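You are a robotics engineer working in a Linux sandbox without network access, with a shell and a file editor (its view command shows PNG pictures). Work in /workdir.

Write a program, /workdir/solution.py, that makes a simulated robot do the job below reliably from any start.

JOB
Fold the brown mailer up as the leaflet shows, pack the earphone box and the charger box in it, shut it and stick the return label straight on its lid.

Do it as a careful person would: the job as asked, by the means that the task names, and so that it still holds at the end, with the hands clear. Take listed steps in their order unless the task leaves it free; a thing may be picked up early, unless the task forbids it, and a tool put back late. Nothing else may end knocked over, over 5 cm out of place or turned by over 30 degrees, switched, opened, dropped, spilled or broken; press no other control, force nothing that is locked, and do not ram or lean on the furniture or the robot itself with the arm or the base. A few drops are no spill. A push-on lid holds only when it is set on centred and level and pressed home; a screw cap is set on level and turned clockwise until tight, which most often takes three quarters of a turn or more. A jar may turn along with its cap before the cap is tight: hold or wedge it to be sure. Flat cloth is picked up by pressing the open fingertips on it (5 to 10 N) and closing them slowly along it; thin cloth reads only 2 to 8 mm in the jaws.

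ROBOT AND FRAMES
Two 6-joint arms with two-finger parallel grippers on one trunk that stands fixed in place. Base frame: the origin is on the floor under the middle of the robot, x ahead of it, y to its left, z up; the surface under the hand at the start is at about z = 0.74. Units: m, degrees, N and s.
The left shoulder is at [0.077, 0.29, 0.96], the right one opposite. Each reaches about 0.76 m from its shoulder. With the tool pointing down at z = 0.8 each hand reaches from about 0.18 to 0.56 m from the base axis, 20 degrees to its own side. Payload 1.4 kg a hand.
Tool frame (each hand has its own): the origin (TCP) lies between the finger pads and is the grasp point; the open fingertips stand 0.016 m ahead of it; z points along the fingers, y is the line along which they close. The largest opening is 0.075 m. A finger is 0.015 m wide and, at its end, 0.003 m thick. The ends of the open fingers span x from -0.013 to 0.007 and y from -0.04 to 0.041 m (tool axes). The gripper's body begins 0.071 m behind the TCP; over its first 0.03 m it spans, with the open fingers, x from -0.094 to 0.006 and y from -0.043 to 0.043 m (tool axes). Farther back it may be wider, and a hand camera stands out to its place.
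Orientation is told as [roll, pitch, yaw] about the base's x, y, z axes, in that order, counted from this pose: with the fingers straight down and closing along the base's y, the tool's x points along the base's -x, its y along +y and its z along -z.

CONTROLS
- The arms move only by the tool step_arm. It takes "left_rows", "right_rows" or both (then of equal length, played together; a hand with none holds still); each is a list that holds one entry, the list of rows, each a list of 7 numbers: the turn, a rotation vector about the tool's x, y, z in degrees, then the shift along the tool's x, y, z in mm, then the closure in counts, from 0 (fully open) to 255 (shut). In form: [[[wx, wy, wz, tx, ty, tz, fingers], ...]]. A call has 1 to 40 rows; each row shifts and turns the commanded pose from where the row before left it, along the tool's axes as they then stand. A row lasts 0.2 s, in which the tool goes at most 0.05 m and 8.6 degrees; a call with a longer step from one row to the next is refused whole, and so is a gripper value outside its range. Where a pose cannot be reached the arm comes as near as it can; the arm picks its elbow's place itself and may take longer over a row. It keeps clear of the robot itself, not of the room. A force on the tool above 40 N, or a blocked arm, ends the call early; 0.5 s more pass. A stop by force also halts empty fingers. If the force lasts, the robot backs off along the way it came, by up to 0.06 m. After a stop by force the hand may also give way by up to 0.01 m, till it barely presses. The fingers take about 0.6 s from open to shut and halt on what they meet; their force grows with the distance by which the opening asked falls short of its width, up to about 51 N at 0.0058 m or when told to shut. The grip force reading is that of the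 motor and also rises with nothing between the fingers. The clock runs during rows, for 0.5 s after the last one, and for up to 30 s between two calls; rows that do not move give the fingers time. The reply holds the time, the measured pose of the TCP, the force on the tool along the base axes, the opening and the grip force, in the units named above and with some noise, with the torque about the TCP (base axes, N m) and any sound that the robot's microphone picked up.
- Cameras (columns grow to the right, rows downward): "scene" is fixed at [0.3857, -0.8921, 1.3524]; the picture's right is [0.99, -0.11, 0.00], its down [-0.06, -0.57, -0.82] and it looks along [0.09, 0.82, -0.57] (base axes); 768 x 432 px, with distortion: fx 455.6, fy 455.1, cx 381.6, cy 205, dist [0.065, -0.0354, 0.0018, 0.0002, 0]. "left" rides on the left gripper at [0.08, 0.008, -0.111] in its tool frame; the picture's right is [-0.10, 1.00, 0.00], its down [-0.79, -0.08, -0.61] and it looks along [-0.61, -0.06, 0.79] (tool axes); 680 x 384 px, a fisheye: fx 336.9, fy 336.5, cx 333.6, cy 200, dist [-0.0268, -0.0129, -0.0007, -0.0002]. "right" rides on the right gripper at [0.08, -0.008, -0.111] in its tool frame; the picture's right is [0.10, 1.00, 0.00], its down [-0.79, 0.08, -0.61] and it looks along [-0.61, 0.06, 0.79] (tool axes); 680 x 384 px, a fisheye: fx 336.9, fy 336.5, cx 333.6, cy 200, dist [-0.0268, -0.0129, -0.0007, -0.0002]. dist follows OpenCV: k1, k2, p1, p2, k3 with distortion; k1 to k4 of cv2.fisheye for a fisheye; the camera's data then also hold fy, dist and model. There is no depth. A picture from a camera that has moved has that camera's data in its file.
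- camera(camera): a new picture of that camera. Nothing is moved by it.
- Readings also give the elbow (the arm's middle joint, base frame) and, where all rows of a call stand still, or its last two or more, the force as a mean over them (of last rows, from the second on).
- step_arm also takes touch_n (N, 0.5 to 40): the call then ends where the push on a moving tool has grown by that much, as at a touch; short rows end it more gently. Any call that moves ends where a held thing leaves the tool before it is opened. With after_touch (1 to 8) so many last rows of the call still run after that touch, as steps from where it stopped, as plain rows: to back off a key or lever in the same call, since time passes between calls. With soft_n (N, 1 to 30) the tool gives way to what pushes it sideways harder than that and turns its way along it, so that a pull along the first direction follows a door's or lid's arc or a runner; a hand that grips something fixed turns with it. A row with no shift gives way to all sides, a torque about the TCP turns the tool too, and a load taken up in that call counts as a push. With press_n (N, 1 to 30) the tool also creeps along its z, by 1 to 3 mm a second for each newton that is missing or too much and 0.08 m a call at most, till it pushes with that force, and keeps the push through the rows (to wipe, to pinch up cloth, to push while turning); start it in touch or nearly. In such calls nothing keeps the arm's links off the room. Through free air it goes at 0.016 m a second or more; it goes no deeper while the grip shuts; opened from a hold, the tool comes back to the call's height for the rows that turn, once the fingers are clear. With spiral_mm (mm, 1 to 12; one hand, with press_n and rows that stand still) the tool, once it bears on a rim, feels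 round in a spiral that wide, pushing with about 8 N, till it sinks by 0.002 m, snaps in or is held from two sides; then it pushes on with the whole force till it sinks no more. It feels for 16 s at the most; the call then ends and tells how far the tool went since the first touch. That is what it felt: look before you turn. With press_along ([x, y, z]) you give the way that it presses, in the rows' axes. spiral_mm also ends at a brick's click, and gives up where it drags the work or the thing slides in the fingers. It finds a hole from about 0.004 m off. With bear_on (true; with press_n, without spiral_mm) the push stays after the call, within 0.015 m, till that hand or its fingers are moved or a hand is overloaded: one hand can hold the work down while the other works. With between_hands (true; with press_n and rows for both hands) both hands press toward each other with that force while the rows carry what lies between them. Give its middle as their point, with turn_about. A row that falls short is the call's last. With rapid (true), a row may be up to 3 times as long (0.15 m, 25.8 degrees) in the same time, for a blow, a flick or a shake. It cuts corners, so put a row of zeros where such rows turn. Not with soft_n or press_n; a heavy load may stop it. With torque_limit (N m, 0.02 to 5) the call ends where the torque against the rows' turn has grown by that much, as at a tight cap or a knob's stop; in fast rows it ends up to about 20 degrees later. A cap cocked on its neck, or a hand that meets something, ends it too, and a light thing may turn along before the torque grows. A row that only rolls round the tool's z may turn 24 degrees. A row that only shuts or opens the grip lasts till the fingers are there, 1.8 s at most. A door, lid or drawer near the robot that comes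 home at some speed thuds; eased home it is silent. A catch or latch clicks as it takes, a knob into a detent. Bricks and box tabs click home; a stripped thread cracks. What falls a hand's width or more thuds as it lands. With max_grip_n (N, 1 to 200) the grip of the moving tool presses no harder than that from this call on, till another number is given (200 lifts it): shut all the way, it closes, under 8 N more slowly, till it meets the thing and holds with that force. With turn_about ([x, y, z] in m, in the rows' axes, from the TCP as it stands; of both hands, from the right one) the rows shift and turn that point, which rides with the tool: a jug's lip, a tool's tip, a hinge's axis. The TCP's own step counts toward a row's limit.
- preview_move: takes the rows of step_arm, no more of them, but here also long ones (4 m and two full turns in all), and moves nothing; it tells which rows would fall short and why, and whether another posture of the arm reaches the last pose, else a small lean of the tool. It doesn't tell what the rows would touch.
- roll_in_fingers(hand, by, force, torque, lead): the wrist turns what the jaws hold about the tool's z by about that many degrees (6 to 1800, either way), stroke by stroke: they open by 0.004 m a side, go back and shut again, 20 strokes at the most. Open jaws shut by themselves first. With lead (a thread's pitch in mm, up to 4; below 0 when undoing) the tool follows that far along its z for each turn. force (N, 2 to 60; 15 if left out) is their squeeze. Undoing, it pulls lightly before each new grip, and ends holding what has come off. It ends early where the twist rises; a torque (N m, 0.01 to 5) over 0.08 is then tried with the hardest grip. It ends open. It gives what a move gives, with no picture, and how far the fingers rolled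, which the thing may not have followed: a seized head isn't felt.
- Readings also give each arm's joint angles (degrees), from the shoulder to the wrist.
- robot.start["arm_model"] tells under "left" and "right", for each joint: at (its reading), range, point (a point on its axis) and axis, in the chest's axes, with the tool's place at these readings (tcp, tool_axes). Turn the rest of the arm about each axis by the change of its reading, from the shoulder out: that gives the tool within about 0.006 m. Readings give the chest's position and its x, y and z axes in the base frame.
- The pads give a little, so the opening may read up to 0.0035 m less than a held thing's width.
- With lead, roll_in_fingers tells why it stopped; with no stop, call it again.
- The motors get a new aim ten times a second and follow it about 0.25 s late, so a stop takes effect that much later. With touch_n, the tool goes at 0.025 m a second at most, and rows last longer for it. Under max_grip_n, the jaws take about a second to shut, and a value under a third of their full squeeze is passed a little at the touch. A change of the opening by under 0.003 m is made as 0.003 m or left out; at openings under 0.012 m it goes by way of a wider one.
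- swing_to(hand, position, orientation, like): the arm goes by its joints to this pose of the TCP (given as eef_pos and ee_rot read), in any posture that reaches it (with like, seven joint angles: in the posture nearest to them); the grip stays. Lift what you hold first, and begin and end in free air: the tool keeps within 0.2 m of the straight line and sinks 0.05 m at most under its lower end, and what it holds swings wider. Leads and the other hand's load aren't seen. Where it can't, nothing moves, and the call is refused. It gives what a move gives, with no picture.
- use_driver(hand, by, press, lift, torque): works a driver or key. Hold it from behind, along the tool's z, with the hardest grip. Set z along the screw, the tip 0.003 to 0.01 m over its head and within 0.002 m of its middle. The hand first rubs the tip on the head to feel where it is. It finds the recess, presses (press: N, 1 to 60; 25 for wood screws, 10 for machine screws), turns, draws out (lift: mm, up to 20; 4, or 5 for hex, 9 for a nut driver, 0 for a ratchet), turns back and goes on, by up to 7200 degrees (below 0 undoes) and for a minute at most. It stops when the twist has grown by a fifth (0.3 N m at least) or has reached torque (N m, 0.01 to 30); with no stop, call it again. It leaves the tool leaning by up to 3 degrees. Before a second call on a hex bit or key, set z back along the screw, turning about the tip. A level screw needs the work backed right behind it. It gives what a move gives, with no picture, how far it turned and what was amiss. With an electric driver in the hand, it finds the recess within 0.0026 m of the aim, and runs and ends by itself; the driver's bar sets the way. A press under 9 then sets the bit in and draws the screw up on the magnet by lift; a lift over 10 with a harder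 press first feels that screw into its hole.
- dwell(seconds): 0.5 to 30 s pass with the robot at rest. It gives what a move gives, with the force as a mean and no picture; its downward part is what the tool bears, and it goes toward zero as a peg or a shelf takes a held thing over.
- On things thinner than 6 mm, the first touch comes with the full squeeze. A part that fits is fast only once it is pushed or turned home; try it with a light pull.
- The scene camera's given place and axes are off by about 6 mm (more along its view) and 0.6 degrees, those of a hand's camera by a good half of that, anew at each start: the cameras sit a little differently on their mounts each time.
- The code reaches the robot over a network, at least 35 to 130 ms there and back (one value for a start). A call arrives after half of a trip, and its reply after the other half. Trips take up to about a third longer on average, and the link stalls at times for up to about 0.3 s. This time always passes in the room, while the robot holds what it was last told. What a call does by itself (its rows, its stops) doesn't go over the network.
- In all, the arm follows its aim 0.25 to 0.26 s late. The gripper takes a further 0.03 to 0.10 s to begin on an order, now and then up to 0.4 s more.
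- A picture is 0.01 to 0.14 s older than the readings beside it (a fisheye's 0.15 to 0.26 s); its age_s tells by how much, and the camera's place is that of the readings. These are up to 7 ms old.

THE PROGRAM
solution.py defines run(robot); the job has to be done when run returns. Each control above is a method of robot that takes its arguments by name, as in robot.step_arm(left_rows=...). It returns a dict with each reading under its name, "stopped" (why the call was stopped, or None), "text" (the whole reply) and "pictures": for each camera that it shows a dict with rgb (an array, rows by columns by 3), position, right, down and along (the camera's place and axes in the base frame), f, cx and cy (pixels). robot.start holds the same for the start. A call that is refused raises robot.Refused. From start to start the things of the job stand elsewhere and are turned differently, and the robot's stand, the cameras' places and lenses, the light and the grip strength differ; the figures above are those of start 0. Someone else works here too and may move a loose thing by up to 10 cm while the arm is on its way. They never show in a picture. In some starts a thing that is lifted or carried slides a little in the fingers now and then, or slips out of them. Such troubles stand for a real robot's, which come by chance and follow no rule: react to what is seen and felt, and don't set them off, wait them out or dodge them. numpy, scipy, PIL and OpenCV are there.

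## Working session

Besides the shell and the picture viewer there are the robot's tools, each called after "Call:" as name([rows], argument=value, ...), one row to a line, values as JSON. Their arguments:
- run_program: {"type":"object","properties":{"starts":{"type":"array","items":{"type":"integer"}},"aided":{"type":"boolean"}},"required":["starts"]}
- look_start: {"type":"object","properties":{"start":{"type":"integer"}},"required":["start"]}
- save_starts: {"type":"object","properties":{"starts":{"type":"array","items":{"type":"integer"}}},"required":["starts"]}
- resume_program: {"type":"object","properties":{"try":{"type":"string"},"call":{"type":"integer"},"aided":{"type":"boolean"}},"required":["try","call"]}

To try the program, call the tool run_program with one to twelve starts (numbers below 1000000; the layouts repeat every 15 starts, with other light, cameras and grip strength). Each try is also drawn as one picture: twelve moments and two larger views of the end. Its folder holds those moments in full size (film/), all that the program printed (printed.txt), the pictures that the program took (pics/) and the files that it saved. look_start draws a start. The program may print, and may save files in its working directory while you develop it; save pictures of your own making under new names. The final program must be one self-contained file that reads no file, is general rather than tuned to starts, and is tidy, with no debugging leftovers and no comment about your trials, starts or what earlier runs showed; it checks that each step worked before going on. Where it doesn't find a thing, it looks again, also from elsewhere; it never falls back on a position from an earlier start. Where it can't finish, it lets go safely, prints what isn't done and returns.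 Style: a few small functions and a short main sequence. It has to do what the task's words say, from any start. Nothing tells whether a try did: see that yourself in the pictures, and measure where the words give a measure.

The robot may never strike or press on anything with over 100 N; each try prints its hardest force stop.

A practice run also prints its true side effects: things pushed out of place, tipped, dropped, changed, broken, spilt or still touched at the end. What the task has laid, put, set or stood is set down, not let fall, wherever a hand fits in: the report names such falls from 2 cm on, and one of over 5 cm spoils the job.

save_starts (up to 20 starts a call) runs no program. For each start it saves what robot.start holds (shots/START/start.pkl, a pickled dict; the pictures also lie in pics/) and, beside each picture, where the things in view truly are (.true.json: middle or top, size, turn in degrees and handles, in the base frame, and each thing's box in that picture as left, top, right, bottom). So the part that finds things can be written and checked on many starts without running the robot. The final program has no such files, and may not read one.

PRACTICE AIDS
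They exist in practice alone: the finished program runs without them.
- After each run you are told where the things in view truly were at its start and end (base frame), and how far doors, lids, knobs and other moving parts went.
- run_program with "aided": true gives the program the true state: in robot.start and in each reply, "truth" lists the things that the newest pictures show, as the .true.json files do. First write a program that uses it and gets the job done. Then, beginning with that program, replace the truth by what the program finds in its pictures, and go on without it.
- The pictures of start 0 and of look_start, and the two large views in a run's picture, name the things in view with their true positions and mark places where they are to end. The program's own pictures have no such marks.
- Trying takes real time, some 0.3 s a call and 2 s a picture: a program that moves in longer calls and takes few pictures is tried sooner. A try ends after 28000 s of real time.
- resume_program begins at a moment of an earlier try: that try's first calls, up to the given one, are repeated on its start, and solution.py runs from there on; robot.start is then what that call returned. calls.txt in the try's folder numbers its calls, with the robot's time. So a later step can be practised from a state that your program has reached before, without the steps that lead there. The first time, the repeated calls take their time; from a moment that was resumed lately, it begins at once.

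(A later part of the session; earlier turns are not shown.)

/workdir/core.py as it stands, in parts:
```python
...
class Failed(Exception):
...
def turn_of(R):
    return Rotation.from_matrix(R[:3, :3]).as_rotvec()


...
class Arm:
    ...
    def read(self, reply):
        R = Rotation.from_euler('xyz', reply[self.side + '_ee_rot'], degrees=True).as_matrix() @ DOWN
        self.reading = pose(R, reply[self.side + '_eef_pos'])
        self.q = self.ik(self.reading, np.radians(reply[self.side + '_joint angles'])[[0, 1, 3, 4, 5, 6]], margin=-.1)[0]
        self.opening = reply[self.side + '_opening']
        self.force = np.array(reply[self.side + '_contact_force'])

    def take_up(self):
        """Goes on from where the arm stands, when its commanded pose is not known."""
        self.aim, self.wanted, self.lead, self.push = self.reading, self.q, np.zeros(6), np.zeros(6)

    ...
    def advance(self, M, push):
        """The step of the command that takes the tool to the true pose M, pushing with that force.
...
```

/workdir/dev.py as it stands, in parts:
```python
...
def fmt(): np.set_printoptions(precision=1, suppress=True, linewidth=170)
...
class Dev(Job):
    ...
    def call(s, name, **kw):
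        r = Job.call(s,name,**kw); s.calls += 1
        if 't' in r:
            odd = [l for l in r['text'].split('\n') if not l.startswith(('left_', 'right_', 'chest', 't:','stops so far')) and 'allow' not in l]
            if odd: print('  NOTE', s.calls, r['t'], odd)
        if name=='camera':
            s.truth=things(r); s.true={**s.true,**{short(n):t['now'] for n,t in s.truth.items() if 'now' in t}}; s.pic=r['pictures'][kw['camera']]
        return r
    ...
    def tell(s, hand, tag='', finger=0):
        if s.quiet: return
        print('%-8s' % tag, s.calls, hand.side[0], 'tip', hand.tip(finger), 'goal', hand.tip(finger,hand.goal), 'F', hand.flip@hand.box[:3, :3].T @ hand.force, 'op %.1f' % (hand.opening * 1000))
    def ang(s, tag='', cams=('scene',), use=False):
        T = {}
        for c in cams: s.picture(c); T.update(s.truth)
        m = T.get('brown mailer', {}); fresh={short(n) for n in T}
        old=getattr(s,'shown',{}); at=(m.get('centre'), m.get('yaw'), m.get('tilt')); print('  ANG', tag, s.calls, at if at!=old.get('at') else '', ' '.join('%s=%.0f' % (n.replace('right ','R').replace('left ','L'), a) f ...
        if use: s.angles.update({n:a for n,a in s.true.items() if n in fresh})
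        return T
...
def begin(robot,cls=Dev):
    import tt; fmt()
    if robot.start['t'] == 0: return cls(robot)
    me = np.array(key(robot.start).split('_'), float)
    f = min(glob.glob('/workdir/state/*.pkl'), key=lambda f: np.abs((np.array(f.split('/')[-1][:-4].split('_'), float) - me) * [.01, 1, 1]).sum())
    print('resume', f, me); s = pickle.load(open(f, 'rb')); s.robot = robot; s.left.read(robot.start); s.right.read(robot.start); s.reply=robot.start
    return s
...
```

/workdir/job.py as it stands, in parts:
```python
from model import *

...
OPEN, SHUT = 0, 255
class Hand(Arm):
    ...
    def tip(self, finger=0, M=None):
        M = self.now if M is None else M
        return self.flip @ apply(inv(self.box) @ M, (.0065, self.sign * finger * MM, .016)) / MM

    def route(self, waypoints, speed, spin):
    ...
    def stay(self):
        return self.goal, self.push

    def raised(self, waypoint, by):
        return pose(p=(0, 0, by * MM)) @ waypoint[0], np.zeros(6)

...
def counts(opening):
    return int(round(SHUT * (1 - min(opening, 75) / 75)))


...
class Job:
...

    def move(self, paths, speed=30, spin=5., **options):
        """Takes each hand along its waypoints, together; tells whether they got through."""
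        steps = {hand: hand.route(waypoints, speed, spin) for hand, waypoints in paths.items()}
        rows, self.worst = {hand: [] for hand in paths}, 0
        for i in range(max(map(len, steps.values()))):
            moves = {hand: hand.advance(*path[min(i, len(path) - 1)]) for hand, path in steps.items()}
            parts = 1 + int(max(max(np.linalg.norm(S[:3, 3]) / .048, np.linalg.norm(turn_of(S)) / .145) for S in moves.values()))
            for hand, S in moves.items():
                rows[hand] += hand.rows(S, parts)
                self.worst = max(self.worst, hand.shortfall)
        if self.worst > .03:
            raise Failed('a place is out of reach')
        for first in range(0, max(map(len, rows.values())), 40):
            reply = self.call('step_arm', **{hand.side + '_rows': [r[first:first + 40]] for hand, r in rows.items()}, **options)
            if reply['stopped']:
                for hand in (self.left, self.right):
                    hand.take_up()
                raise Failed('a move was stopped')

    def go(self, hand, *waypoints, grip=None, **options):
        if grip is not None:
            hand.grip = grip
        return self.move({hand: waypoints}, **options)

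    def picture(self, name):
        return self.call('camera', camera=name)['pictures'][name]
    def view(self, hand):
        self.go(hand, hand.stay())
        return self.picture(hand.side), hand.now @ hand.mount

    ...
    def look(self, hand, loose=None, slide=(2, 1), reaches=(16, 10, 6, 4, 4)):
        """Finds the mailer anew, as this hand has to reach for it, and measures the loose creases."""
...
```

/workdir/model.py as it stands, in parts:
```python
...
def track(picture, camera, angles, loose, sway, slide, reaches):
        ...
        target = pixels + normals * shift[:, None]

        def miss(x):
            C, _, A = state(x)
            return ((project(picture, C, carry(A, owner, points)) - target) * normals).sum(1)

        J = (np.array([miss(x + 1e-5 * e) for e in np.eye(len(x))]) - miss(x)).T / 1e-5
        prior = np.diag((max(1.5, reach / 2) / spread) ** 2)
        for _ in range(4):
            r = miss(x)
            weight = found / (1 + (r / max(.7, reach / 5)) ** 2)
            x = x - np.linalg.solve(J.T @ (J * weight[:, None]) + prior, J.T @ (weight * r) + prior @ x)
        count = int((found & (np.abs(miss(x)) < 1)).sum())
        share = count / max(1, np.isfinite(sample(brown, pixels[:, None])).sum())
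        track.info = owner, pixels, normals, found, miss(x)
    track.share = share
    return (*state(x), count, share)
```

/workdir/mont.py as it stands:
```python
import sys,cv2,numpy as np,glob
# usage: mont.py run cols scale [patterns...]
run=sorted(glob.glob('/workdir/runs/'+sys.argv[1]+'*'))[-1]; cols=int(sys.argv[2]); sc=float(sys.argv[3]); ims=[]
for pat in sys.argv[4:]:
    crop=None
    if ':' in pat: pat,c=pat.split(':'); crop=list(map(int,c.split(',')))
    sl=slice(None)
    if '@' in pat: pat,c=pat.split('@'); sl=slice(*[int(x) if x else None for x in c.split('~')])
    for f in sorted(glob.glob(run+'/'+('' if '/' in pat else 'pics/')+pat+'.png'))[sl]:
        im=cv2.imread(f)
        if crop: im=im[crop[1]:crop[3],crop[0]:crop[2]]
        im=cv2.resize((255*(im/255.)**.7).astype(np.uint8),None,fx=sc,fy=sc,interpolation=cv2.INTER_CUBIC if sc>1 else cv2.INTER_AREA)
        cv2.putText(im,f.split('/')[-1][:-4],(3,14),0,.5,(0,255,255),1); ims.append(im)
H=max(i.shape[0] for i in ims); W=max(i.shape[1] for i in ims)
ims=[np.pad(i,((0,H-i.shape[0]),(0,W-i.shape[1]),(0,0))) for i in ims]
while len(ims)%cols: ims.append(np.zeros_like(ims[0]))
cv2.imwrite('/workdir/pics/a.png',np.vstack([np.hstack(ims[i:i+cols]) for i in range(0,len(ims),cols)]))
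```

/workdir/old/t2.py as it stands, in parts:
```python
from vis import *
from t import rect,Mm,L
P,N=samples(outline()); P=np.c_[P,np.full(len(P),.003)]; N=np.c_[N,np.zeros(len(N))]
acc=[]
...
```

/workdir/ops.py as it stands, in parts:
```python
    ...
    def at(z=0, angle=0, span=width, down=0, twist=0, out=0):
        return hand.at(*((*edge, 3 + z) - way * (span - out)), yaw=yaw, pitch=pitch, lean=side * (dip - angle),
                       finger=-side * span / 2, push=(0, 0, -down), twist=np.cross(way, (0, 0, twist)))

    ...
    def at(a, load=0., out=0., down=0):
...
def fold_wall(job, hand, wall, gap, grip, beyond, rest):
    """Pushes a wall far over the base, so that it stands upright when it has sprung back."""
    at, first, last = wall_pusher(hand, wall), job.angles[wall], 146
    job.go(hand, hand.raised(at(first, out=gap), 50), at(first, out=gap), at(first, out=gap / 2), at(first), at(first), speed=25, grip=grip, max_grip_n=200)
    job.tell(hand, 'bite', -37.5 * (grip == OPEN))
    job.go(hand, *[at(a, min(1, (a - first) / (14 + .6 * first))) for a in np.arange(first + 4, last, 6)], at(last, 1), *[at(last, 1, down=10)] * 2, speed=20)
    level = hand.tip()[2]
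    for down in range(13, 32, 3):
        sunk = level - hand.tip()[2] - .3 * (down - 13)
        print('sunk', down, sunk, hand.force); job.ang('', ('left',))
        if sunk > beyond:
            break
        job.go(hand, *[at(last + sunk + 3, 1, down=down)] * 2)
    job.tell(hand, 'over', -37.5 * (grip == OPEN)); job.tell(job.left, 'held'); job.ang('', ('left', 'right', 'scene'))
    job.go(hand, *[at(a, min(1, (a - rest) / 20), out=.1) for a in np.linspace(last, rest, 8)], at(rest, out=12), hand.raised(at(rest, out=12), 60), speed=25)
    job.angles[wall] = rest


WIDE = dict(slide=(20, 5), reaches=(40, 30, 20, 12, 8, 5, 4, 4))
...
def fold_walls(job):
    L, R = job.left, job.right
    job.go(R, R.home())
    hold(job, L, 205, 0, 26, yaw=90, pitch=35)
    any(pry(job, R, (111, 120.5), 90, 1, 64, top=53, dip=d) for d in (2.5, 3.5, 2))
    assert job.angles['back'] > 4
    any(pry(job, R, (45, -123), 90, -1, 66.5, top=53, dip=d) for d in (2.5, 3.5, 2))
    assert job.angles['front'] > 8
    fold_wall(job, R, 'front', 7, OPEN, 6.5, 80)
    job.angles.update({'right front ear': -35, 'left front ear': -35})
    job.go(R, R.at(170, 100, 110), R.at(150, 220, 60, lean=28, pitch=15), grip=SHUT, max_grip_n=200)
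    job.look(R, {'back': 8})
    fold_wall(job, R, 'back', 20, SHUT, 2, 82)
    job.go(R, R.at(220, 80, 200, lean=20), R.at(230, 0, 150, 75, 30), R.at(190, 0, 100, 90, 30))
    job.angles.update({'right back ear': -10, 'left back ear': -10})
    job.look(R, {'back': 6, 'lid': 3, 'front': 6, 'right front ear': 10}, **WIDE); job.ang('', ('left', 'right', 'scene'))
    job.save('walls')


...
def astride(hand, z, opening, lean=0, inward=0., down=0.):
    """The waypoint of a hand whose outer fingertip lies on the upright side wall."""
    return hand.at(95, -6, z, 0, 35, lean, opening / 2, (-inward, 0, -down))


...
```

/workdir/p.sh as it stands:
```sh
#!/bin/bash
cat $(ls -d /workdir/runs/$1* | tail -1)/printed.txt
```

View /workdir/pics/a.png

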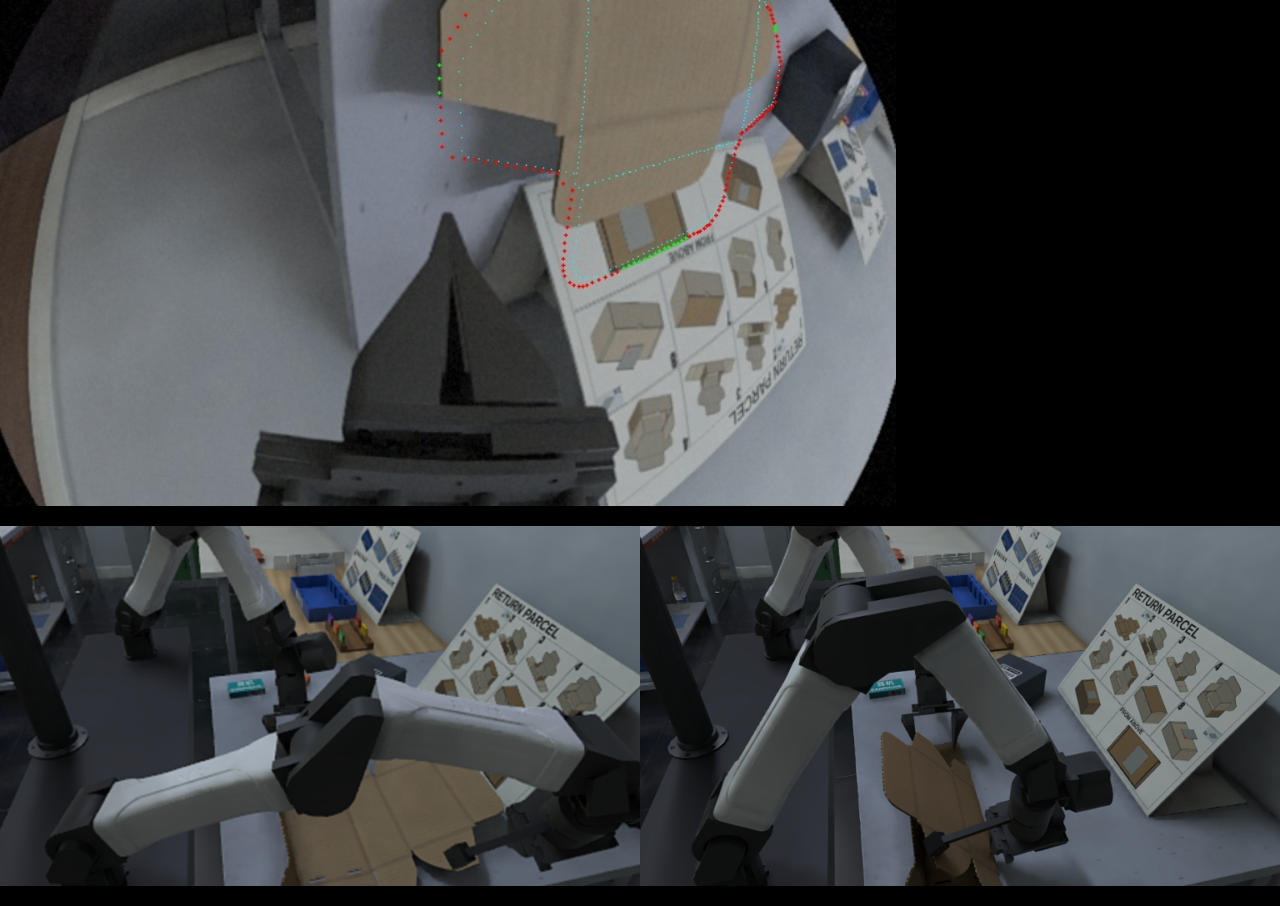

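```bash
cd /workdir; cat > st.py <<'E'
# st.py run first last : dumped hand states
import sys
from dev import *
fmt()
def load(run,call):
    d=sorted(glob.glob('/workdir/runs/%s*'%run))[-1]
    t=[l.split()[1] for l in open(d+'/calls.txt') if l.split() and l.split()[0]==str(call)][0]
    T=os.path.getmtime(d+'/printed.txt')
    c=[f for f in glob.glob('/workdir/state/*.pkl') if abs(float(f.split('/')[-1].split('_')[0])-float(t))<.11 and os.path.getmtime(f)<T+5]
    for f in sorted(c,key=os.path.getmtime)[::-1]:
        s=pickle.load(open(f,'rb'))
        if s.calls==call: return s
if __name__=='__main__':
  for c in range(int(sys.argv[2]),int(sys.argv[3])+1):
    s=load(sys.argv[1],c)
    if s:
        for h in (s.left,s.right):
            if h.side[0] in sys.argv[4]: print(c,h.side[0],h.tip(),h.tip(0,h.goal),np.degrees(h.q),np.degrees(h.wanted),h.force)
E
python st.py 056 141 151 r; sed -n 144,151p runs/056*/calls.txt
```

```text
145 r [-17.7 -42.1 110.5] [-19.9 -44.4 110.1] [ 27.4   9.2 119.6  46.7  79.9 -59.5] [ 27.5   9.4 119.5  47.   79.2 -59.4] [ 0.2 -0.3 -0.8]
146 r [148.3 214.1  59. ] [149.9 219.5  59.8] [-12.9  77.9  20.1  75.5  62.7  -4.1] [-13.1  82.4  10.7  79.2  62.4  -4.2] [-1.8  0.8  1.1]
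147 r [148.5 215.2  51.1] [149.9 219.5  59.8] [-12.9  80.   17.6  76.1  62.8  -3.9] [-13.1  82.4  10.7  79.2  62.4  -4.2] [ 1.2 -0.6 -0.9]
149 r [102.9 247.4  48.3] [ 90.  219.7  27.5] [-7.5 65.9 47.1 47.5 64.5  3. ] [-6.8 68.2 47.2 52.6 63.7  3.3] [ 6.7 -2.3  2. ]
150 r [60.6 23.6 19. ] [45.  10.4 35. ] [ -1.2  37.  107.6  35.5  72.1   0.6] [ -1.   36.2 106.7  40.7  67.5   1.2] [ 3.3 -0.6  3.7]
144 168.6 s camera
145 173.0 s step_arm
146 178.9 s step_arm
147 179.7 s step_arm
148 179.8 s camera
149 182.4 s step_arm
150 188.6 s step_arm
151 188.7 s camera
```

```bash
cd /workdir; cp solution.py old/sol056.py; cat > solution.py <<'E'
import sys; sys.path.insert(0,'/workdir')
from dev import *
from ops import *
def run(robot):
    s=begin(robot); L,R=s.left,s.right
    s.ang('x',('scene','left','right')); s.tell(R); s.tell(L)
    s.call('dwell',seconds=2); s.tell(R)
E
```

```text
(no output)
```

Call:
resume_program(try="056_start8", call=149, aided=true)

```text
start 8: the program ran to its end; ended at 185 s after 4 calls; force stops 0; side effects: return box left inner is still touched; return box right dust is still touched; picture: runs/057_start8/film.png
truly, at the start (base frame, m): brown mailer middle [0.346, -0.119, 0.741], turned -91.0 degrees; earphone box middle [0.285, 0.273, 0.749], turned 2.0 degrees; brown mailer inside top [0.35, -0.119, 0.743], turned -91.0 degrees; charger box middle [0.406, 0.283, 0.75], turned -30.0 degrees; return label middle [0.547, 0.166, 0.815], turned -59.0 degrees; brown mailer left inner wall middle [0.348, 0.081, 0.741], turned to 0.0 degrees (shut 90.0, open 0.0); brown mailer front wall middle [0.256, -0.118, 0.741], turned to 0.0 degrees (shut 90.0, open 0.0); brown mailer left wall top middle [0.348, 0.045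, 0.741], turned to 0.0 degrees (shut 90.0, open 0.0); brown mailer left front ear middle [0.259, -0.003, 0.741], turned to -0.0 degrees (shut 90.0, open 0.0); brown mailer left outer wall middle [0.347, 0.008, 0.741], turned to -0.0 degrees (shut 90.0, open 0.0); brown mailer right front ear middle [0.257, -0.233, 0.741], turned to -0.0 degrees (shut 90.0, open 0.0); label feeder middle [0.582, 0.187, 0.777], turned -59.0 degrees; brown mailer right outer wall middle [0.345, -0.246, 0.741], turned to -0.0 degrees (shut 90.0, open 0.0); brown mailer back wall middle [0.436, -0.12, 0.741], turned to -0.0 degrees (shut 90.0, open 0.0); brown mailer left back ear middle [0.436, -0.005, 0.741], turned to 0.0 degrees (shut 90.0, open 0.0); brown mailer right wall top middle [0.345, -0.283, 0.741], turned to 0.0 degrees (shut 90.0, open 0.0)
truly, at the end (base frame, m): brown mailer middle [0.351, -0.195, 0.742], turned -93.0 degrees; earphone box middle [0.285, 0.273, 0.749], turned 2.0 degrees; brown mailer inside top [0.355, -0.195, 0.743], turned -93.0 degrees; charger box middle [0.406, 0.283, 0.75], turned -30.0 degrees; return label middle [0.547, 0.166, 0.815], turned -59.0 degrees; brown mailer left inner wall middle [0.361, 0.005, 0.741], turned to 0.5 degrees (shut 90.0, open 0.0); brown mailer left wall top middle [0.359, -0.031, 0.741], turned to -0.5 degrees (shut 90.0, open 0.0); brown mailer right lid wing middle [0.519, -0.31, 0.776], turned to 0.4 degrees (shut 90.0, open 0.0); brown mailer left outer wall middle [0.357, -0.068, 0.742], turned to -0.0 degrees (shut 90.0, open 0.0); brown mailer tuck flap middle [0.606, -0.207, 0.799], turned to -0.0 degrees (shut 90.0, open 0.0); brown mailer lid middle [0.525, -0.203, 0.776], turned to -1.0 degrees (shut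 90.0, open 0.0); brown mailer left front ear middle [0.281, -0.08, 0.771], turned to -31.8 degrees (shut 90.0, open 0.0); brown mailer left back ear middle [0.444, -0.084, 0.751], turned to 0.0 degrees (shut 90.0, open 0.0); brown mailer right back ear middle [0.433, -0.314, 0.751], turned to 0.4 degrees (shut 90.0, open 0.0); brown mailer back wall middle [0.44, -0.199, 0.751], turned to 17.0 degrees (shut 90.0, open 0.0); brown mailer left lid wing middle [0.53, -0.097, 0.776], turned to 0.0 degrees (shut 90.0, open 0.0)
truly, parts that move: brown mailer left inner wall turns from 90 (shut) to 0 (open) degrees: 0 at the start, 0 to 0.6 on the way, 0.5 at the end; brown mailer front wall turns from 90 (shut) to 0 (open) degrees: 0 at the start, 0 to 157.5 on the way, 79.9 at the end; brown mailer left wall top turns from 90 (shut) to 0 (open) degrees: 0 at the start, -0.6 to 0.4 on the way, -0.5 at the end; brown mailer left front ear turns from 90 (shut) to 0 (open) degrees: -0 at the start, -55.8 to -0 on the way, -31.8 at the end; brown mailer left outer wall turns from 90 (shut) to 0 (open) degrees: -0 at the start, -0.7 to -0 on the way, -0 at the end; brown mailer right front ear turns from 90 (shut) to 0 (open) degrees: -0 at the start, -55.8 to 0.2 on the way, -32.2 at the end; brown mailer right outer wall turns from 90 (shut) to 0 (open) degrees: -0 at the start, -0.2 to 0.7 on the way, -0.2 at the end; brown mailer back wall turns from 90 (shut) to 0 (open) degrees: -0 at the start, -0 to 48.8 on the way, 17 at the end
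resume /workdir/state/182.4_0.3529_-0.2981.pkl [182.4   0.4  -0.3]
  ANG x 152 ([0.352, -0.195, 0.742], -93.0, 0) back=14 front=80 Lfront ear=-32
         152 r tip [102.7 247.2  48.3] goal [ 90.  219.7  27.5] F [2.3 5.8 1.5] op 0.0
         152 l tip [211.4  -9.4  -5.8] goal [203.6  -0.1   3. ] F [ 1.7  0.4 27. ] op 74.5
         153 r tip [ 98.6 209.1  31.4] goal [ 90.  219.7  27.5] F [-0.1 -4.4  0.5] op 0.0
```

```bash
cd /workdir; ls runs/057*/pics; python mont.py 057 2 1 '*_scene' '*_left' '*_right' 'film/11*'
```

```text
181_scene.json
181_scene.png
182_left.json
182_left.png
183_right.json
183_right.png
```

View /workdir/pics/a.png

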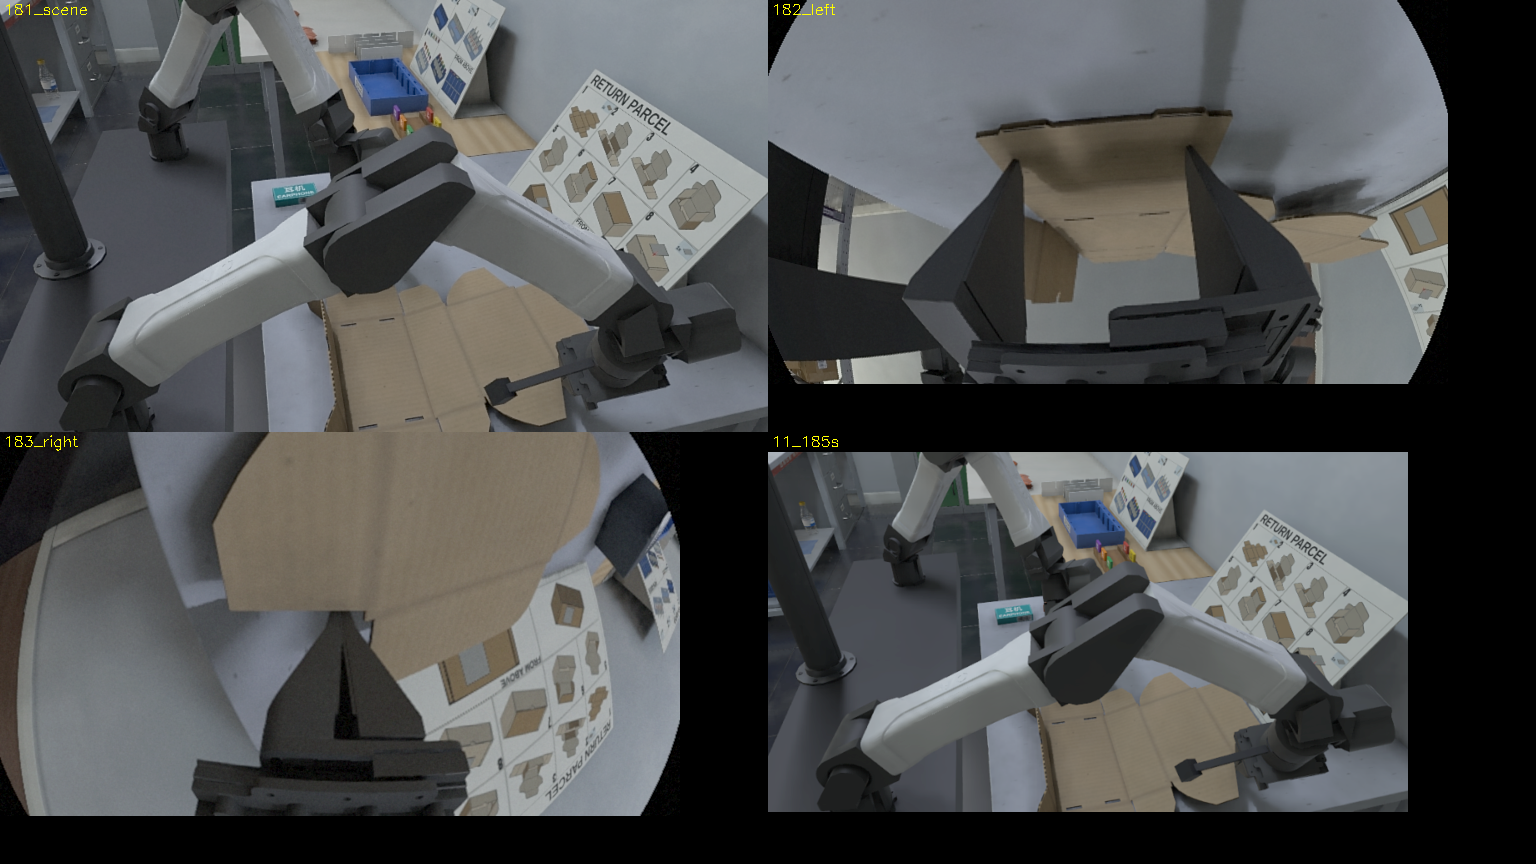

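```bash
cd /workdir; python - <<'E'
j=open('job.py').read()
j=j.replace("""        self.go(hand, hand.stay())
        return self.picture""","""        for _ in range(4):
            before = hand.reading
            self.go(hand, hand.stay())
            if np.linalg.norm((hand.reading - before)[:3, 3]) < 1.5 * MM:
                break
        return self.picture""")
open('job.py','w').write(j)
o=open('ops.py').read()
o=o.replace("""    job.go(R, R.at(170, 100, 110), R.at(150, 220, 60, lean=28, pitch=15), grip=SHUT, max_grip_n=200)
    job.look(R, {'back': 8})
    fold_wall""","""    fold_back(job)


def fold_back(job):
    L, R = job.left, job.right
    job.go(R, R.at(120, 50, 130), R.at(150, 160, 100, lean=20, pitch=25), grip=SHUT, max_grip_n=200)
    job.look(R, {'back': 4}, **WIDE)
    job.go(R, R.at(130, 225, 70, lean=28, pitch=28))
    job.look(R, {'back': 4})
    fold_wall""")
o=o.replace("hand.raised(at(first, out=gap), 50), at(first, out=gap), at(first, out=gap / 2)","hand.raised(at(first, out=gap), 35), at(first, out=gap), at(first, out=gap / 2)")
o=o.replace("fold_wall(job, R, 'back', 20, SHUT, 2, 82)","fold_wall(job, R, 'back', 10, SHUT, 2, 82)")
open('ops.py','w').write(o)
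s=open('old/sol056.py').read().replace("fold_walls(s)","s.angles.update({'front':80,'right front ear': -32, 'left front ear': -32}); fold_back(s)")
open('solution.py','w').write(s)
E
```

```text
(no output)
```

Call:
resume_program(try="056_start8", call=145, aided=true)

```text
start 8: the program ran to its end; ended at 324 s after 117 calls; force stops 0; side effects: return box lid is still touched; return box right dust is still touched; return box left inner is still touched; picture: runs/058_start8/film.png
truly, at the start (base frame, m): brown mailer middle [0.346, -0.119, 0.741], turned -91.0 degrees; earphone box middle [0.285, 0.273, 0.749], turned 2.0 degrees; brown mailer inside top [0.35, -0.119, 0.743], turned -91.0 degrees; charger box middle [0.406, 0.283, 0.75], turned -30.0 degrees; return label middle [0.547, 0.166, 0.815], turned -59.0 degrees; brown mailer left inner wall middle [0.348, 0.081, 0.741], turned to 0.0 degrees (shut 90.0, open 0.0); brown mailer front wall middle [0.256, -0.118, 0.741], turned to 0.0 degrees (shut 90.0, open 0.0); brown mailer left wall top middle [0.348, 0.045, 0.741], turned to 0.0 degrees (shut 90.0, open 0.0); brown mailer left front ear middle [0.259, -0.003, 0.741], turned to -0.0 degrees (shut 90.0, open 0.0); brown mailer left outer wall middle [0.347, 0.008, 0.741], turned to -0.0 degrees (shut 90.0, open 0.0); brown mailer right front ear middle [0.257, -0.233, 0.741], turned to -0.0 degrees (shut 90.0, open 0.0); label feeder middle [0.582, 0.187, 0.777], turned -59.0 degrees; brown mailer right outer wall middle [0.345, -0.246, 0.741], turned to -0.0 degrees (shut 90.0, open 0.0); brown mailer back wall middle [0.436, -0.12, 0.741], turned to -0.0 degrees (shut 90.0, open 0.0); brown mailer left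 back ear middle [0.436, -0.005, 0.741], turned to 0.0 degrees (shut 90.0, open 0.0); brown mailer right wall top middle [0.345, -0.283, 0.741], turned to 0.0 degrees (shut 90.0, open 0.0)
truly, at the end (base frame, m): brown mailer middle [0.363, -0.194, 0.741], turned -92.0 degrees; earphone box middle [0.285, 0.273, 0.749], turned 2.0 degrees; brown mailer inside top [0.367, -0.194, 0.743], turned -92.0 degrees; charger box middle [0.406, 0.283, 0.75], turned -30.0 degrees; return label middle [0.547, 0.166, 0.815], turned -59.0 degrees; brown mailer left front ear middle [0.334, -0.103, 0.775], turned to 89.4 degrees (shut 90.0, open 0.0); brown mailer left wall top middle [0.367, -0.103, 0.809], turned to 86.2 degrees (shut 90.0, open 0.0); brown mailer left outer wall middle [0.367, -0.1, 0.775], turned to 88.6 degrees (shut 90.0, open 0.0); brown mailer left inner wall middle [0.366, -0.12, 0.779], turned to 70.4 degrees (shut 90.0, open 0.0); brown mailer right lid wing middle [0.411, -0.303, 0.863], turned to 0.8 degrees (shut 90.0, open 0.0); brown mailer lid middle [0.416, -0.196, 0.863], turned to 6.3 degrees (shut 90.0, open 0.0); brown mailer front wall middle [0.305, -0.192, 0.775], turned to 87.5 degrees (shut 90.0, open 0.0); brown mailer left lid wing middle [0.421, -0.09, 0.863], turned to 0.0 degrees (shut 90.0, open 0.0); brown mailer tuck flap middle [0.409, -0.196, 0.948], turned to -0.0 degrees (shut 90.0, open 0.0); brown mailer back wall middle [0.42, -0.197, 0.775], turned to 88.7 degrees (shut 90.0, open 0.0); brown mailer right back ear middle [0.391, -0.29, 0.774], turned to 79.9 degrees (shut 90.0, open 0.0)
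truly, parts that move: brown mailer left inner wall turns from 90 (shut) to 0 (open) degrees: 0 at the start, 0 to 80.4 on the way, 70.4 at the end; brown mailer front wall turns from 90 (shut) to 0 (open) degrees: 0 at the start, 0 to 157.5 on the way, 87.5 at the end; brown mailer left wall top turns from 90 (shut) to 0 (open) degrees: 0 at the start, -0.6 to 99.5 on the way, 86.2 at the end; brown mailer left front ear turns from 90 (shut) to 0 (open) degrees: -0 at the start, -55.8 to 161.7 on the way, 89.4 at the end; brown mailer left outer wall turns from 90 (shut) to 0 (open) degrees: -0 at the start, -0.7 to 90.4 on the way, 88.6 at the end; brown mailer right front ear turns from 90 (shut) to 0 (open) degrees: -0 at the start, -55.8 to 172 on the way, 89 at the end; brown mailer right outer wall turns from 90 (shut) to 0 (open) degrees: -0 at the start, -0.2 to 0.7 on the way, 0.2 at the end; brown mailer back wall turns from 90 (shut) to 0 (open) degrees: -0 at the start, -0 to 146.2 on the way, 88.7 at the end
IK SHORT 221 5.5 [('right', array([ -11.1,   36.8,   85.1,   79.8,   42.7, -103.8]))]
pinch    221 r tip [ 74.3  70.6 136.8] goal [ 77.   70.4 134.9] F [1.3 1.7 1. ] op 2.0
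  ANG lid 223 ([0.35, -0.184, 0.741], -92.0, 0) back=82
CHECKPOINT lid call 224 t 293.9
look 228 left True 129 0.60 moved [-6.9  3.6 -1.9] box [ 363.4 -187.3] -91.6 
  IK SHORT 229 3.9 [('left', array([ 23.9,  35.4, 151.2, -57.4,  70.8,  47.6])), ('right', array([ -13.7,   31.8,   81.8,   86.6,   39.9, -104.5]))]
  ANG tilt 231 ([0.361, -0.192, 0.773], -94.0, 17) back=68
hook     232 l tip [216.7  -3.5  14.1] goal [214.   -6.   15.8] F [ 1.1 -0.1  1.6] op 0.0
  IK SHORT 233 2.1 [('left', array([ 30.6,  36.4, 147.9, -56.3,  76.2,  51.8])), ('right', array([ -11.1,   36.8,   85.1,   79.8,   42.7, -103.8]))]
landed   233 l tip [215.5  -5.6  12.7] goal [214.   -6.   15.8] F [ 3.2 -1.6  1.1] op 0.0
  ANG  234 ([0.363, -0.195, 0.742], -92.0, 0) back=84 Linner=3 Louter=4 Ltop=3
half     235 l tip [163.5  -0.2  97.5] goal [169.7  -6.4  86.4] F [ 1.8 -0.1 -1.1] op 0.0
         235 r tip [ 86.2  80.3 134.9] goal [ 78.6  72.  134.8] F [ 3.5  0.6 10.8] op 2.0
  ANG  236  back=82 Lback ear=75 Linner=10 Louter=38 Ltop=15 lid=5
up       237 l tip [ 76.3  -7.5 117.3] goal [ 80.9  -6.1 114.9] F [ 1.8 -0.2  0.7] op 63.2
  ANG  238  front=88 Lback ear=89 Lfront ear=89 Linner=6 Louter=87 Ltop=11
span     239 l tip [91.3 -8.7 55. ] goal [95.1 -6.1 54.8] F [ 2.9 -1.1  2.2] op 63.2
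  ANG  240  Linner=11 Louter=90 Ltop=40
CHECKPOINT over call 242 t 311.2
astride  243 l tip [91.6 -8.  53.4] goal [95. -6. 55.] F [ 2.6 -0.6  1.8] op 63.2
  ANG  244 ([0.363, -0.194, 0.741], -92.0, 0) Ltop=62 lid=7
astride  245 l tip [88.4 -7.6 53.2] goal [95. -6. 54.] F [ 2.6 -0.1  2.1] op 63.2
  ANG  246  back=88 Ltop=80
astride  247 l tip [84.7 -7.1 48.7] goal [95. -6. 50.] F [ 3.9 -0.8  1.7] op 58.5
  ANG  248  Linner=9 Ltop=98
astride  249 l tip [84.7 -6.5 46.6] goal [95. -6. 42.] F [ 2.7 -1.2  2.4] op 50.7
  ANG  250  Linner=16 Ltop=100
astride  251 l tip [87.2 -4.3 41. ] goal [95. -6. 36.] F [-0.6  0.5  0.9] op 38.1
  ANG  252  Linner=32
astride  253 l tip [86.1 -3.6 36.7] goal [95. -6. 30.] F [-1.  -0.1  3.7] op 27.2
  ANG  254  Linner=51
astride  255 l tip [85.2 -3.3 36.5] goal [95. -6. 28.] F [-0.6 -0.2  5.6] op 18.0
  ANG  256  Linner=75 Ltop=89
squeeze  257 l tip [83.8 -3.1 36.5] goal [95. -6. 28.] F [-0.1 -0.6  4.4] op 16.7
  ANG  258  Linner=80 Ltop=86
  ANG  261  Linner=70 Louter=89
CHECKPOINT side1 call 262 t 323.7
```

```bash
cd /workdir; ./p.sh 058 | cut -c1-200 | head -32
```

```text
resume /workdir/state/173.0_0.3542_-0.1748.pkl [173.    0.4  -0.2]
look 148 right True 103 0.70 moved [-3.8 -3.9  0.8] box [ 370.4 -193.3] -89.5 back 15(16?)
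look 151 right True 69 0.67 moved [ 3.6 -0.9 -0.1] box [ 370.6 -192.7] -89.0 back 15(16)
bite     152 r tip [ 93.9 218.6  19.4] goal [ 90.  220.8  23.5] F [0.2 5.6 0.5] op 0.0
sunk 13 0.0 [ 0.1 -1.9 13.9]
  ANG  154 ([0.36, -0.195, 0.741], -91.0, 0) back=142 front=80 Lback ear=-11 Lfront ear=-32 lid=2 Rback ear=-11
sunk 16 2.5842957820038337 [ 1.7 -2.9 17.8]
  ANG  156  back=146 Lback ear=-19 Rback ear=-19
over     156 r tip [47.3 -0.6 37.7] goal [45.   8.7 32.6] F [ 2.9  1.6 17.8] op 0.0
held     156 l tip [214.2  -5.8  -6.2] goal [206.5   2.5   3. ] F [ 0.7 -0.5 25.2] op 74.5
  ANG  159  Rfront ear=-31
  IK SHORT 160 2.1 [('right', array([-9.1, 44.2, 53.5, 86.6, 60.8, -7.4]))]
  IK SHORT 161 8.0 [('right', array([ -21.7,   24.8,  103.6,   67.5,   65.1, -114. ]))]
look 163 right True 209 0.53 moved [ 2.2 10.6  2. ] box [ 363.6 -188.5] -90.1 back 77(146?) lid 1(2?) front 82(80?) right front ear -32(-31)
  ANG  166 ([0.36, -0.195, 0.742], -91.0, 0) Lback ear=-7 Rback ear=-7
CHECKPOINT walls call 167 t 204.7
ear      168 r tip [116.2  85.3  11.8] goal [115.9  86.8  10.1] F [-0.3 -0.9  1. ] op 0.0
ear      169 r tip [56.7 46.8 15. ] goal [56.6 39.6 10. ] F [ 0.5 -3.   2.1] op 0.0
  ANG  170  back=68 Rback ear=158
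  ANG  172  Rback ear=80
ear      173 r tip [106.7 -94.7   9.8] goal [107.9 -91.3  10.5] F [ 0.9 -0.7  1.2] op 0.0
ear      174 r tip [ 56.6 -45.   11.6] goal [ 56.6 -39.6  10. ] F [1.3 1.7 1. ] op 0.0
  ANG  175  Rfront ear=172
  ANG  177  Rfront ear=89
look 180 right True 251 0.70 moved [-0.8 -2.   0.3] box [ 364.1 -188.7] -89.8 back 67(68?) front 81(79?) right back ear 82(80) right front ear 84(89)
  ANG  181  
look 184 right True 188 0.56 moved [-1.1 -0.7 -0.3] box [ 364.4 -189.1] -89.9 
look 189 left True 153 0.53 moved [ 3.3 -3.1  0.5] box [ 365. -190.] -90.5 back 68(68?) front 82(79?)
ear      190 l tip [117.1  87.3  10.9] goal [115.9  86.7   9.9] F [ 1.8 -1.7  0.8] op 0.0
ear      191 l tip [57.8 40.1  9.6] goal [56.6 39.6 10. ] F [ 2.1 -2.7 -0.1] op 0.0
  ANG  192  back=52 Lback ear=142
  ANG  194 ([0.36, -0.195, 0.741], -91.0, 0) Lback ear=73
```

```bash
cd /workdir; cat > solution.py <<'E'
import sys; sys.path.insert(0,'/workdir')
from dev import *
from ops import *
def run(robot):
    s=begin(robot); L,R=s.left,s.right; h=L
    s.go(h,*[astride(h,z,36) for z in (30,24,20,20)],grip=counts(36),max_grip_n=200); s.tell(h,'low',18); s.ang('',('left',))
    for op in (28,20,14,8):
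        s.go(h,*[astride(h,20,op,down=-1)]*2,grip=counts(op)); s.tell(h,'op',h.opening*500); s.ang('',('left',))
    s.go(h,*[astride(h,20,8,down=-1)]*2,grip=SHUT); s.tell(h,'shut',h.opening*500); s.ang('',('left',))
    s.go(h,*[astride(h,20,16)]*2,grip=counts(22)); s.tell(h,'open',h.opening*500); s.ang('',('left',))
    s.go(h,*[astride(h,20,8,down=-1)]*3,grip=SHUT); s.tell(h,'shut',h.opening*500); s.ang('',('left',))
    s.go(h,*[astride(h,20,16)]*2,grip=counts(30)); s.tell(h,'open',h.opening*500); s.ang('',('left','scene'))
E
```

```text
(no output)
```

Call:
resume_program(try="058_start8", call=262, aided=true)

```text
start 8: the program crashed; ended at 329 s after 7 calls; force stops 0; side effects: return box lid is still touched; return box right dust is still touched; return box left side is still touched; return box left inner is still touched; picture: runs/059_start8/film.png
truly, at the start (base frame, m): brown mailer middle [0.346, -0.119, 0.741], turned -91.0 degrees; earphone box middle [0.285, 0.273, 0.749], turned 2.0 degrees; brown mailer inside top [0.35, -0.119, 0.743], turned -91.0 degrees; charger box middle [0.406, 0.283, 0.75], turned -30.0 degrees; return label middle [0.547, 0.166, 0.815], turned -59.0 degrees; brown mailer left inner wall middle [0.348, 0.081, 0.741], turned to 0.0 degrees (shut 90.0, open 0.0); brown mailer front wall middle [0.256, -0.118, 0.741], turned to 0.0 degrees (shut 90.0, open 0.0); brown mailer left wall top middle [0.348, 0.045, 0.741], turned to 0.0 degrees (shut 90.0, open 0.0); brown mailer left front ear middle [0.259, -0.003, 0.741], turned to -0.0 degrees (shut 90.0, open 0.0); brown mailer left outer wall middle [0.347, 0.008, 0.741], turned to -0.0 degrees (shut 90.0, open 0.0); brown mailer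 right front ear middle [0.257, -0.233, 0.741], turned to -0.0 degrees (shut 90.0, open 0.0); label feeder middle [0.582, 0.187, 0.777], turned -59.0 degrees; brown mailer right outer wall middle [0.345, -0.246, 0.741], turned to -0.0 degrees (shut 90.0, open 0.0); brown mailer back wall middle [0.436, -0.12, 0.741], turned to -0.0 degrees (shut 90.0, open 0.0); brown mailer left back ear middle [0.436, -0.005, 0.741], turned to 0.0 degrees (shut 90.0, open 0.0); brown mailer right wall top middle [0.345, -0.283, 0.741], turned to 0.0 degrees (shut 90.0, open 0.0)
truly, at the end (base frame, m): brown mailer middle [0.363, -0.194, 0.741], turned -93.0 degrees; earphone box middle [0.285, 0.273, 0.749], turned 2.0 degrees; brown mailer inside top [0.367, -0.194, 0.743], turned -93.0 degrees; charger box middle [0.406, 0.283, 0.75], turned -30.0 degrees; return label middle [0.547, 0.166, 0.815], turned -59.0 degrees; brown mailer left front ear middle [0.335, -0.102, 0.775], turned to 89.5 degrees (shut 90.0, open 0.0); brown mailer left inner wall middle [0.367, -0.11, 0.778], turned to 104.2 degrees (shut 90.0, open 0.0); brown mailer left outer wall middle [0.368, -0.1, 0.775], turned to 89.6 degrees (shut 90.0, open 0.0); brown mailer left wall top middle [0.368, -0.103, 0.81], turned to 70.7 degrees (shut 90.0, open 0.0); brown mailer right lid wing middle [0.411, -0.303, 0.863], turned to 0.5 degrees (shut 90.0, open 0.0); brown mailer left back ear middle [0.399, -0.105, 0.774], turned to 89.5 degrees (shut 90.0, open 0.0); brown mailer lid middle [0.416, -0.196, 0.863], turned to 5.8 degrees (shut 90.0, open 0.0); brown mailer front wall middle [0.305, -0.191, 0.775], turned to 87.5 degrees (shut 90.0, open 0.0); brown mailer tuck flap middle [0.409, -0.196, 0.948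], turned to -0.0 degrees (shut 90.0, open 0.0); brown mailer left lid wing middle [0.421, -0.089, 0.863], turned to 0.0 degrees (shut 90.0, open 0.0); brown mailer back wall middle [0.42, -0.196, 0.775], turned to 89.1 degrees (shut 90.0, open 0.0)
truly, parts that move: brown mailer left inner wall turns from 90 (shut) to 0 (open) degrees: 0 at the start, 0 to 104.2 on the way, 104.2 at the end; brown mailer front wall turns from 90 (shut) to 0 (open) degrees: 0 at the start, 0 to 89.9 on the way, 87.5 at the end; brown mailer left wall top turns from 90 (shut) to 0 (open) degrees: 0 at the start, -0.5 to 99.5 on the way, 70.7 at the end; brown mailer left front ear turns from 90 (shut) to 0 (open) degrees: -0 at the start, -32.3 to 161.7 on the way, 89.5 at the end; brown mailer left outer wall turns from 90 (shut) to 0 (open) degrees: -0 at the start, -0.6 to 90.4 on the way, 89.6 at the end; brown mailer right front ear turns from 90 (shut) to 0 (open) degrees: -0 at the start, -32.2 to 172 on the way, 89 at the end; brown mailer right outer wall turns from 90 (shut) to 0 (open) degrees: -0 at the start, -0.2 to 0.2 on the way, 0.2 at the end; brown mailer back wall turns from 90 (shut) to 0 (open) degrees: -0 at the start, -0 to 146.2 on the way, 89.1 at the end
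resume /workdir/state/323.7_0.3505_-0.2804.pkl [323.7   0.4  -0.3]
low      263 l tip [90.9 -3.4 23.6] goal [95. -6. 20.] F [0.3 0.1 0.9] op 35.7
  ANG  264  Linner=66 Ltop=90
op       265 l tip [87.6 -0.9 23.9] goal [94.7 -6.  20. ] F [-1.8  1.2 -0.1] op 27.5
  ANG  266 ([0.363, -0.194, 0.742], -93.0, 0) Linner=69
op       267 l tip [87.6 -0.9 24.9] goal [95.5 -6.  20. ] F [-2.3  1.2 -0.4] op 21.1
  ANG  268  Linner=77 Ltop=88
  NOTE 269 328.7 ['stopped in row 2 (left hand): the held thing left the tool; the commanded pose is now the measured one']
Traceback (most recent call last):
  File "solution.py", line 8, in run
    s.go(h,*[astride(h,20,op,down=-1)]*2,grip=counts(op)); s.tell(h,'op',h.opening*500); s.ang('',('left',))
    ~~~~^^^^^^^^^^^^^^^^^^^^^^^^^^^^^^^^^^^^^^^^^^^^^^^^^
  File "/workdir/job.py", line 103, in go
    return self.move({hand: waypoints}, **options)
           ~~~~~~~~~^^^^^^^^^^^^^^^^^^^^^^^^^^^^^^
  File "/workdir/dev.py", line 22, in move
    s.worst=0; ok=Job.move(s,paths,**kw)
                  ~~~~~~~~^^^^^^^^^^^^^^
  File "/workdir/job.py", line 98, in move
    raise Failed('a move was stopped')
core.Failed: a move was stopped
```

```bash
cd /workdir; python - <<'E'
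j=open('job.py').read()
old=j[j.index("    def move(self"):j.index("    def go(self")]
new='''    def move(self, paths, speed=30, spin=5., **options):
        """Takes each hand along its waypoints, together."""
        steps = {hand: hand.route(waypoints, speed, spin) for hand, waypoints in paths.items()}
        count, done, self.worst = max(map(len, steps.values())), 0, 0
        while done < count:
            rows, belongs = {hand: [] for hand in paths}, []
            while done < count and len(belongs) < 34:
                moves = {hand: hand.advance(*path[min(done, len(path) - 1)]) for hand, path in steps.items()}
                parts = 1 + int(max(max(np.linalg.norm(S[:3, 3]) / .048, np.linalg.norm(turn_of(S)) / .145) for S in moves.values()))
                for hand, S in moves.items():
                    rows[hand] += hand.rows(S, parts)
                    self.worst = max(self.worst, hand.shortfall)
                belongs += [done] * parts
                done += 1
            if self.worst > .03 or len(belongs) > 40:
                raise Failed('a place is out of reach')
            reply = self.call('step_arm', **{hand.side + '_rows': [r] for hand, r in rows.items()}, **options)
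            if reply['stopped']:
                for hand in paths:
                    hand.take_up()
                if 'left the tool' not in reply['text']:
                    raise Failed('a move was stopped')
                done = belongs[int(re.search(r'row (\\d+)', reply['text'])[1]) - 1]

'''
j=j.replace(old,new).replace("from model import *","import re\nfrom model import *")
open('job.py','w').write(j)
E
```

```text
(no output)
```

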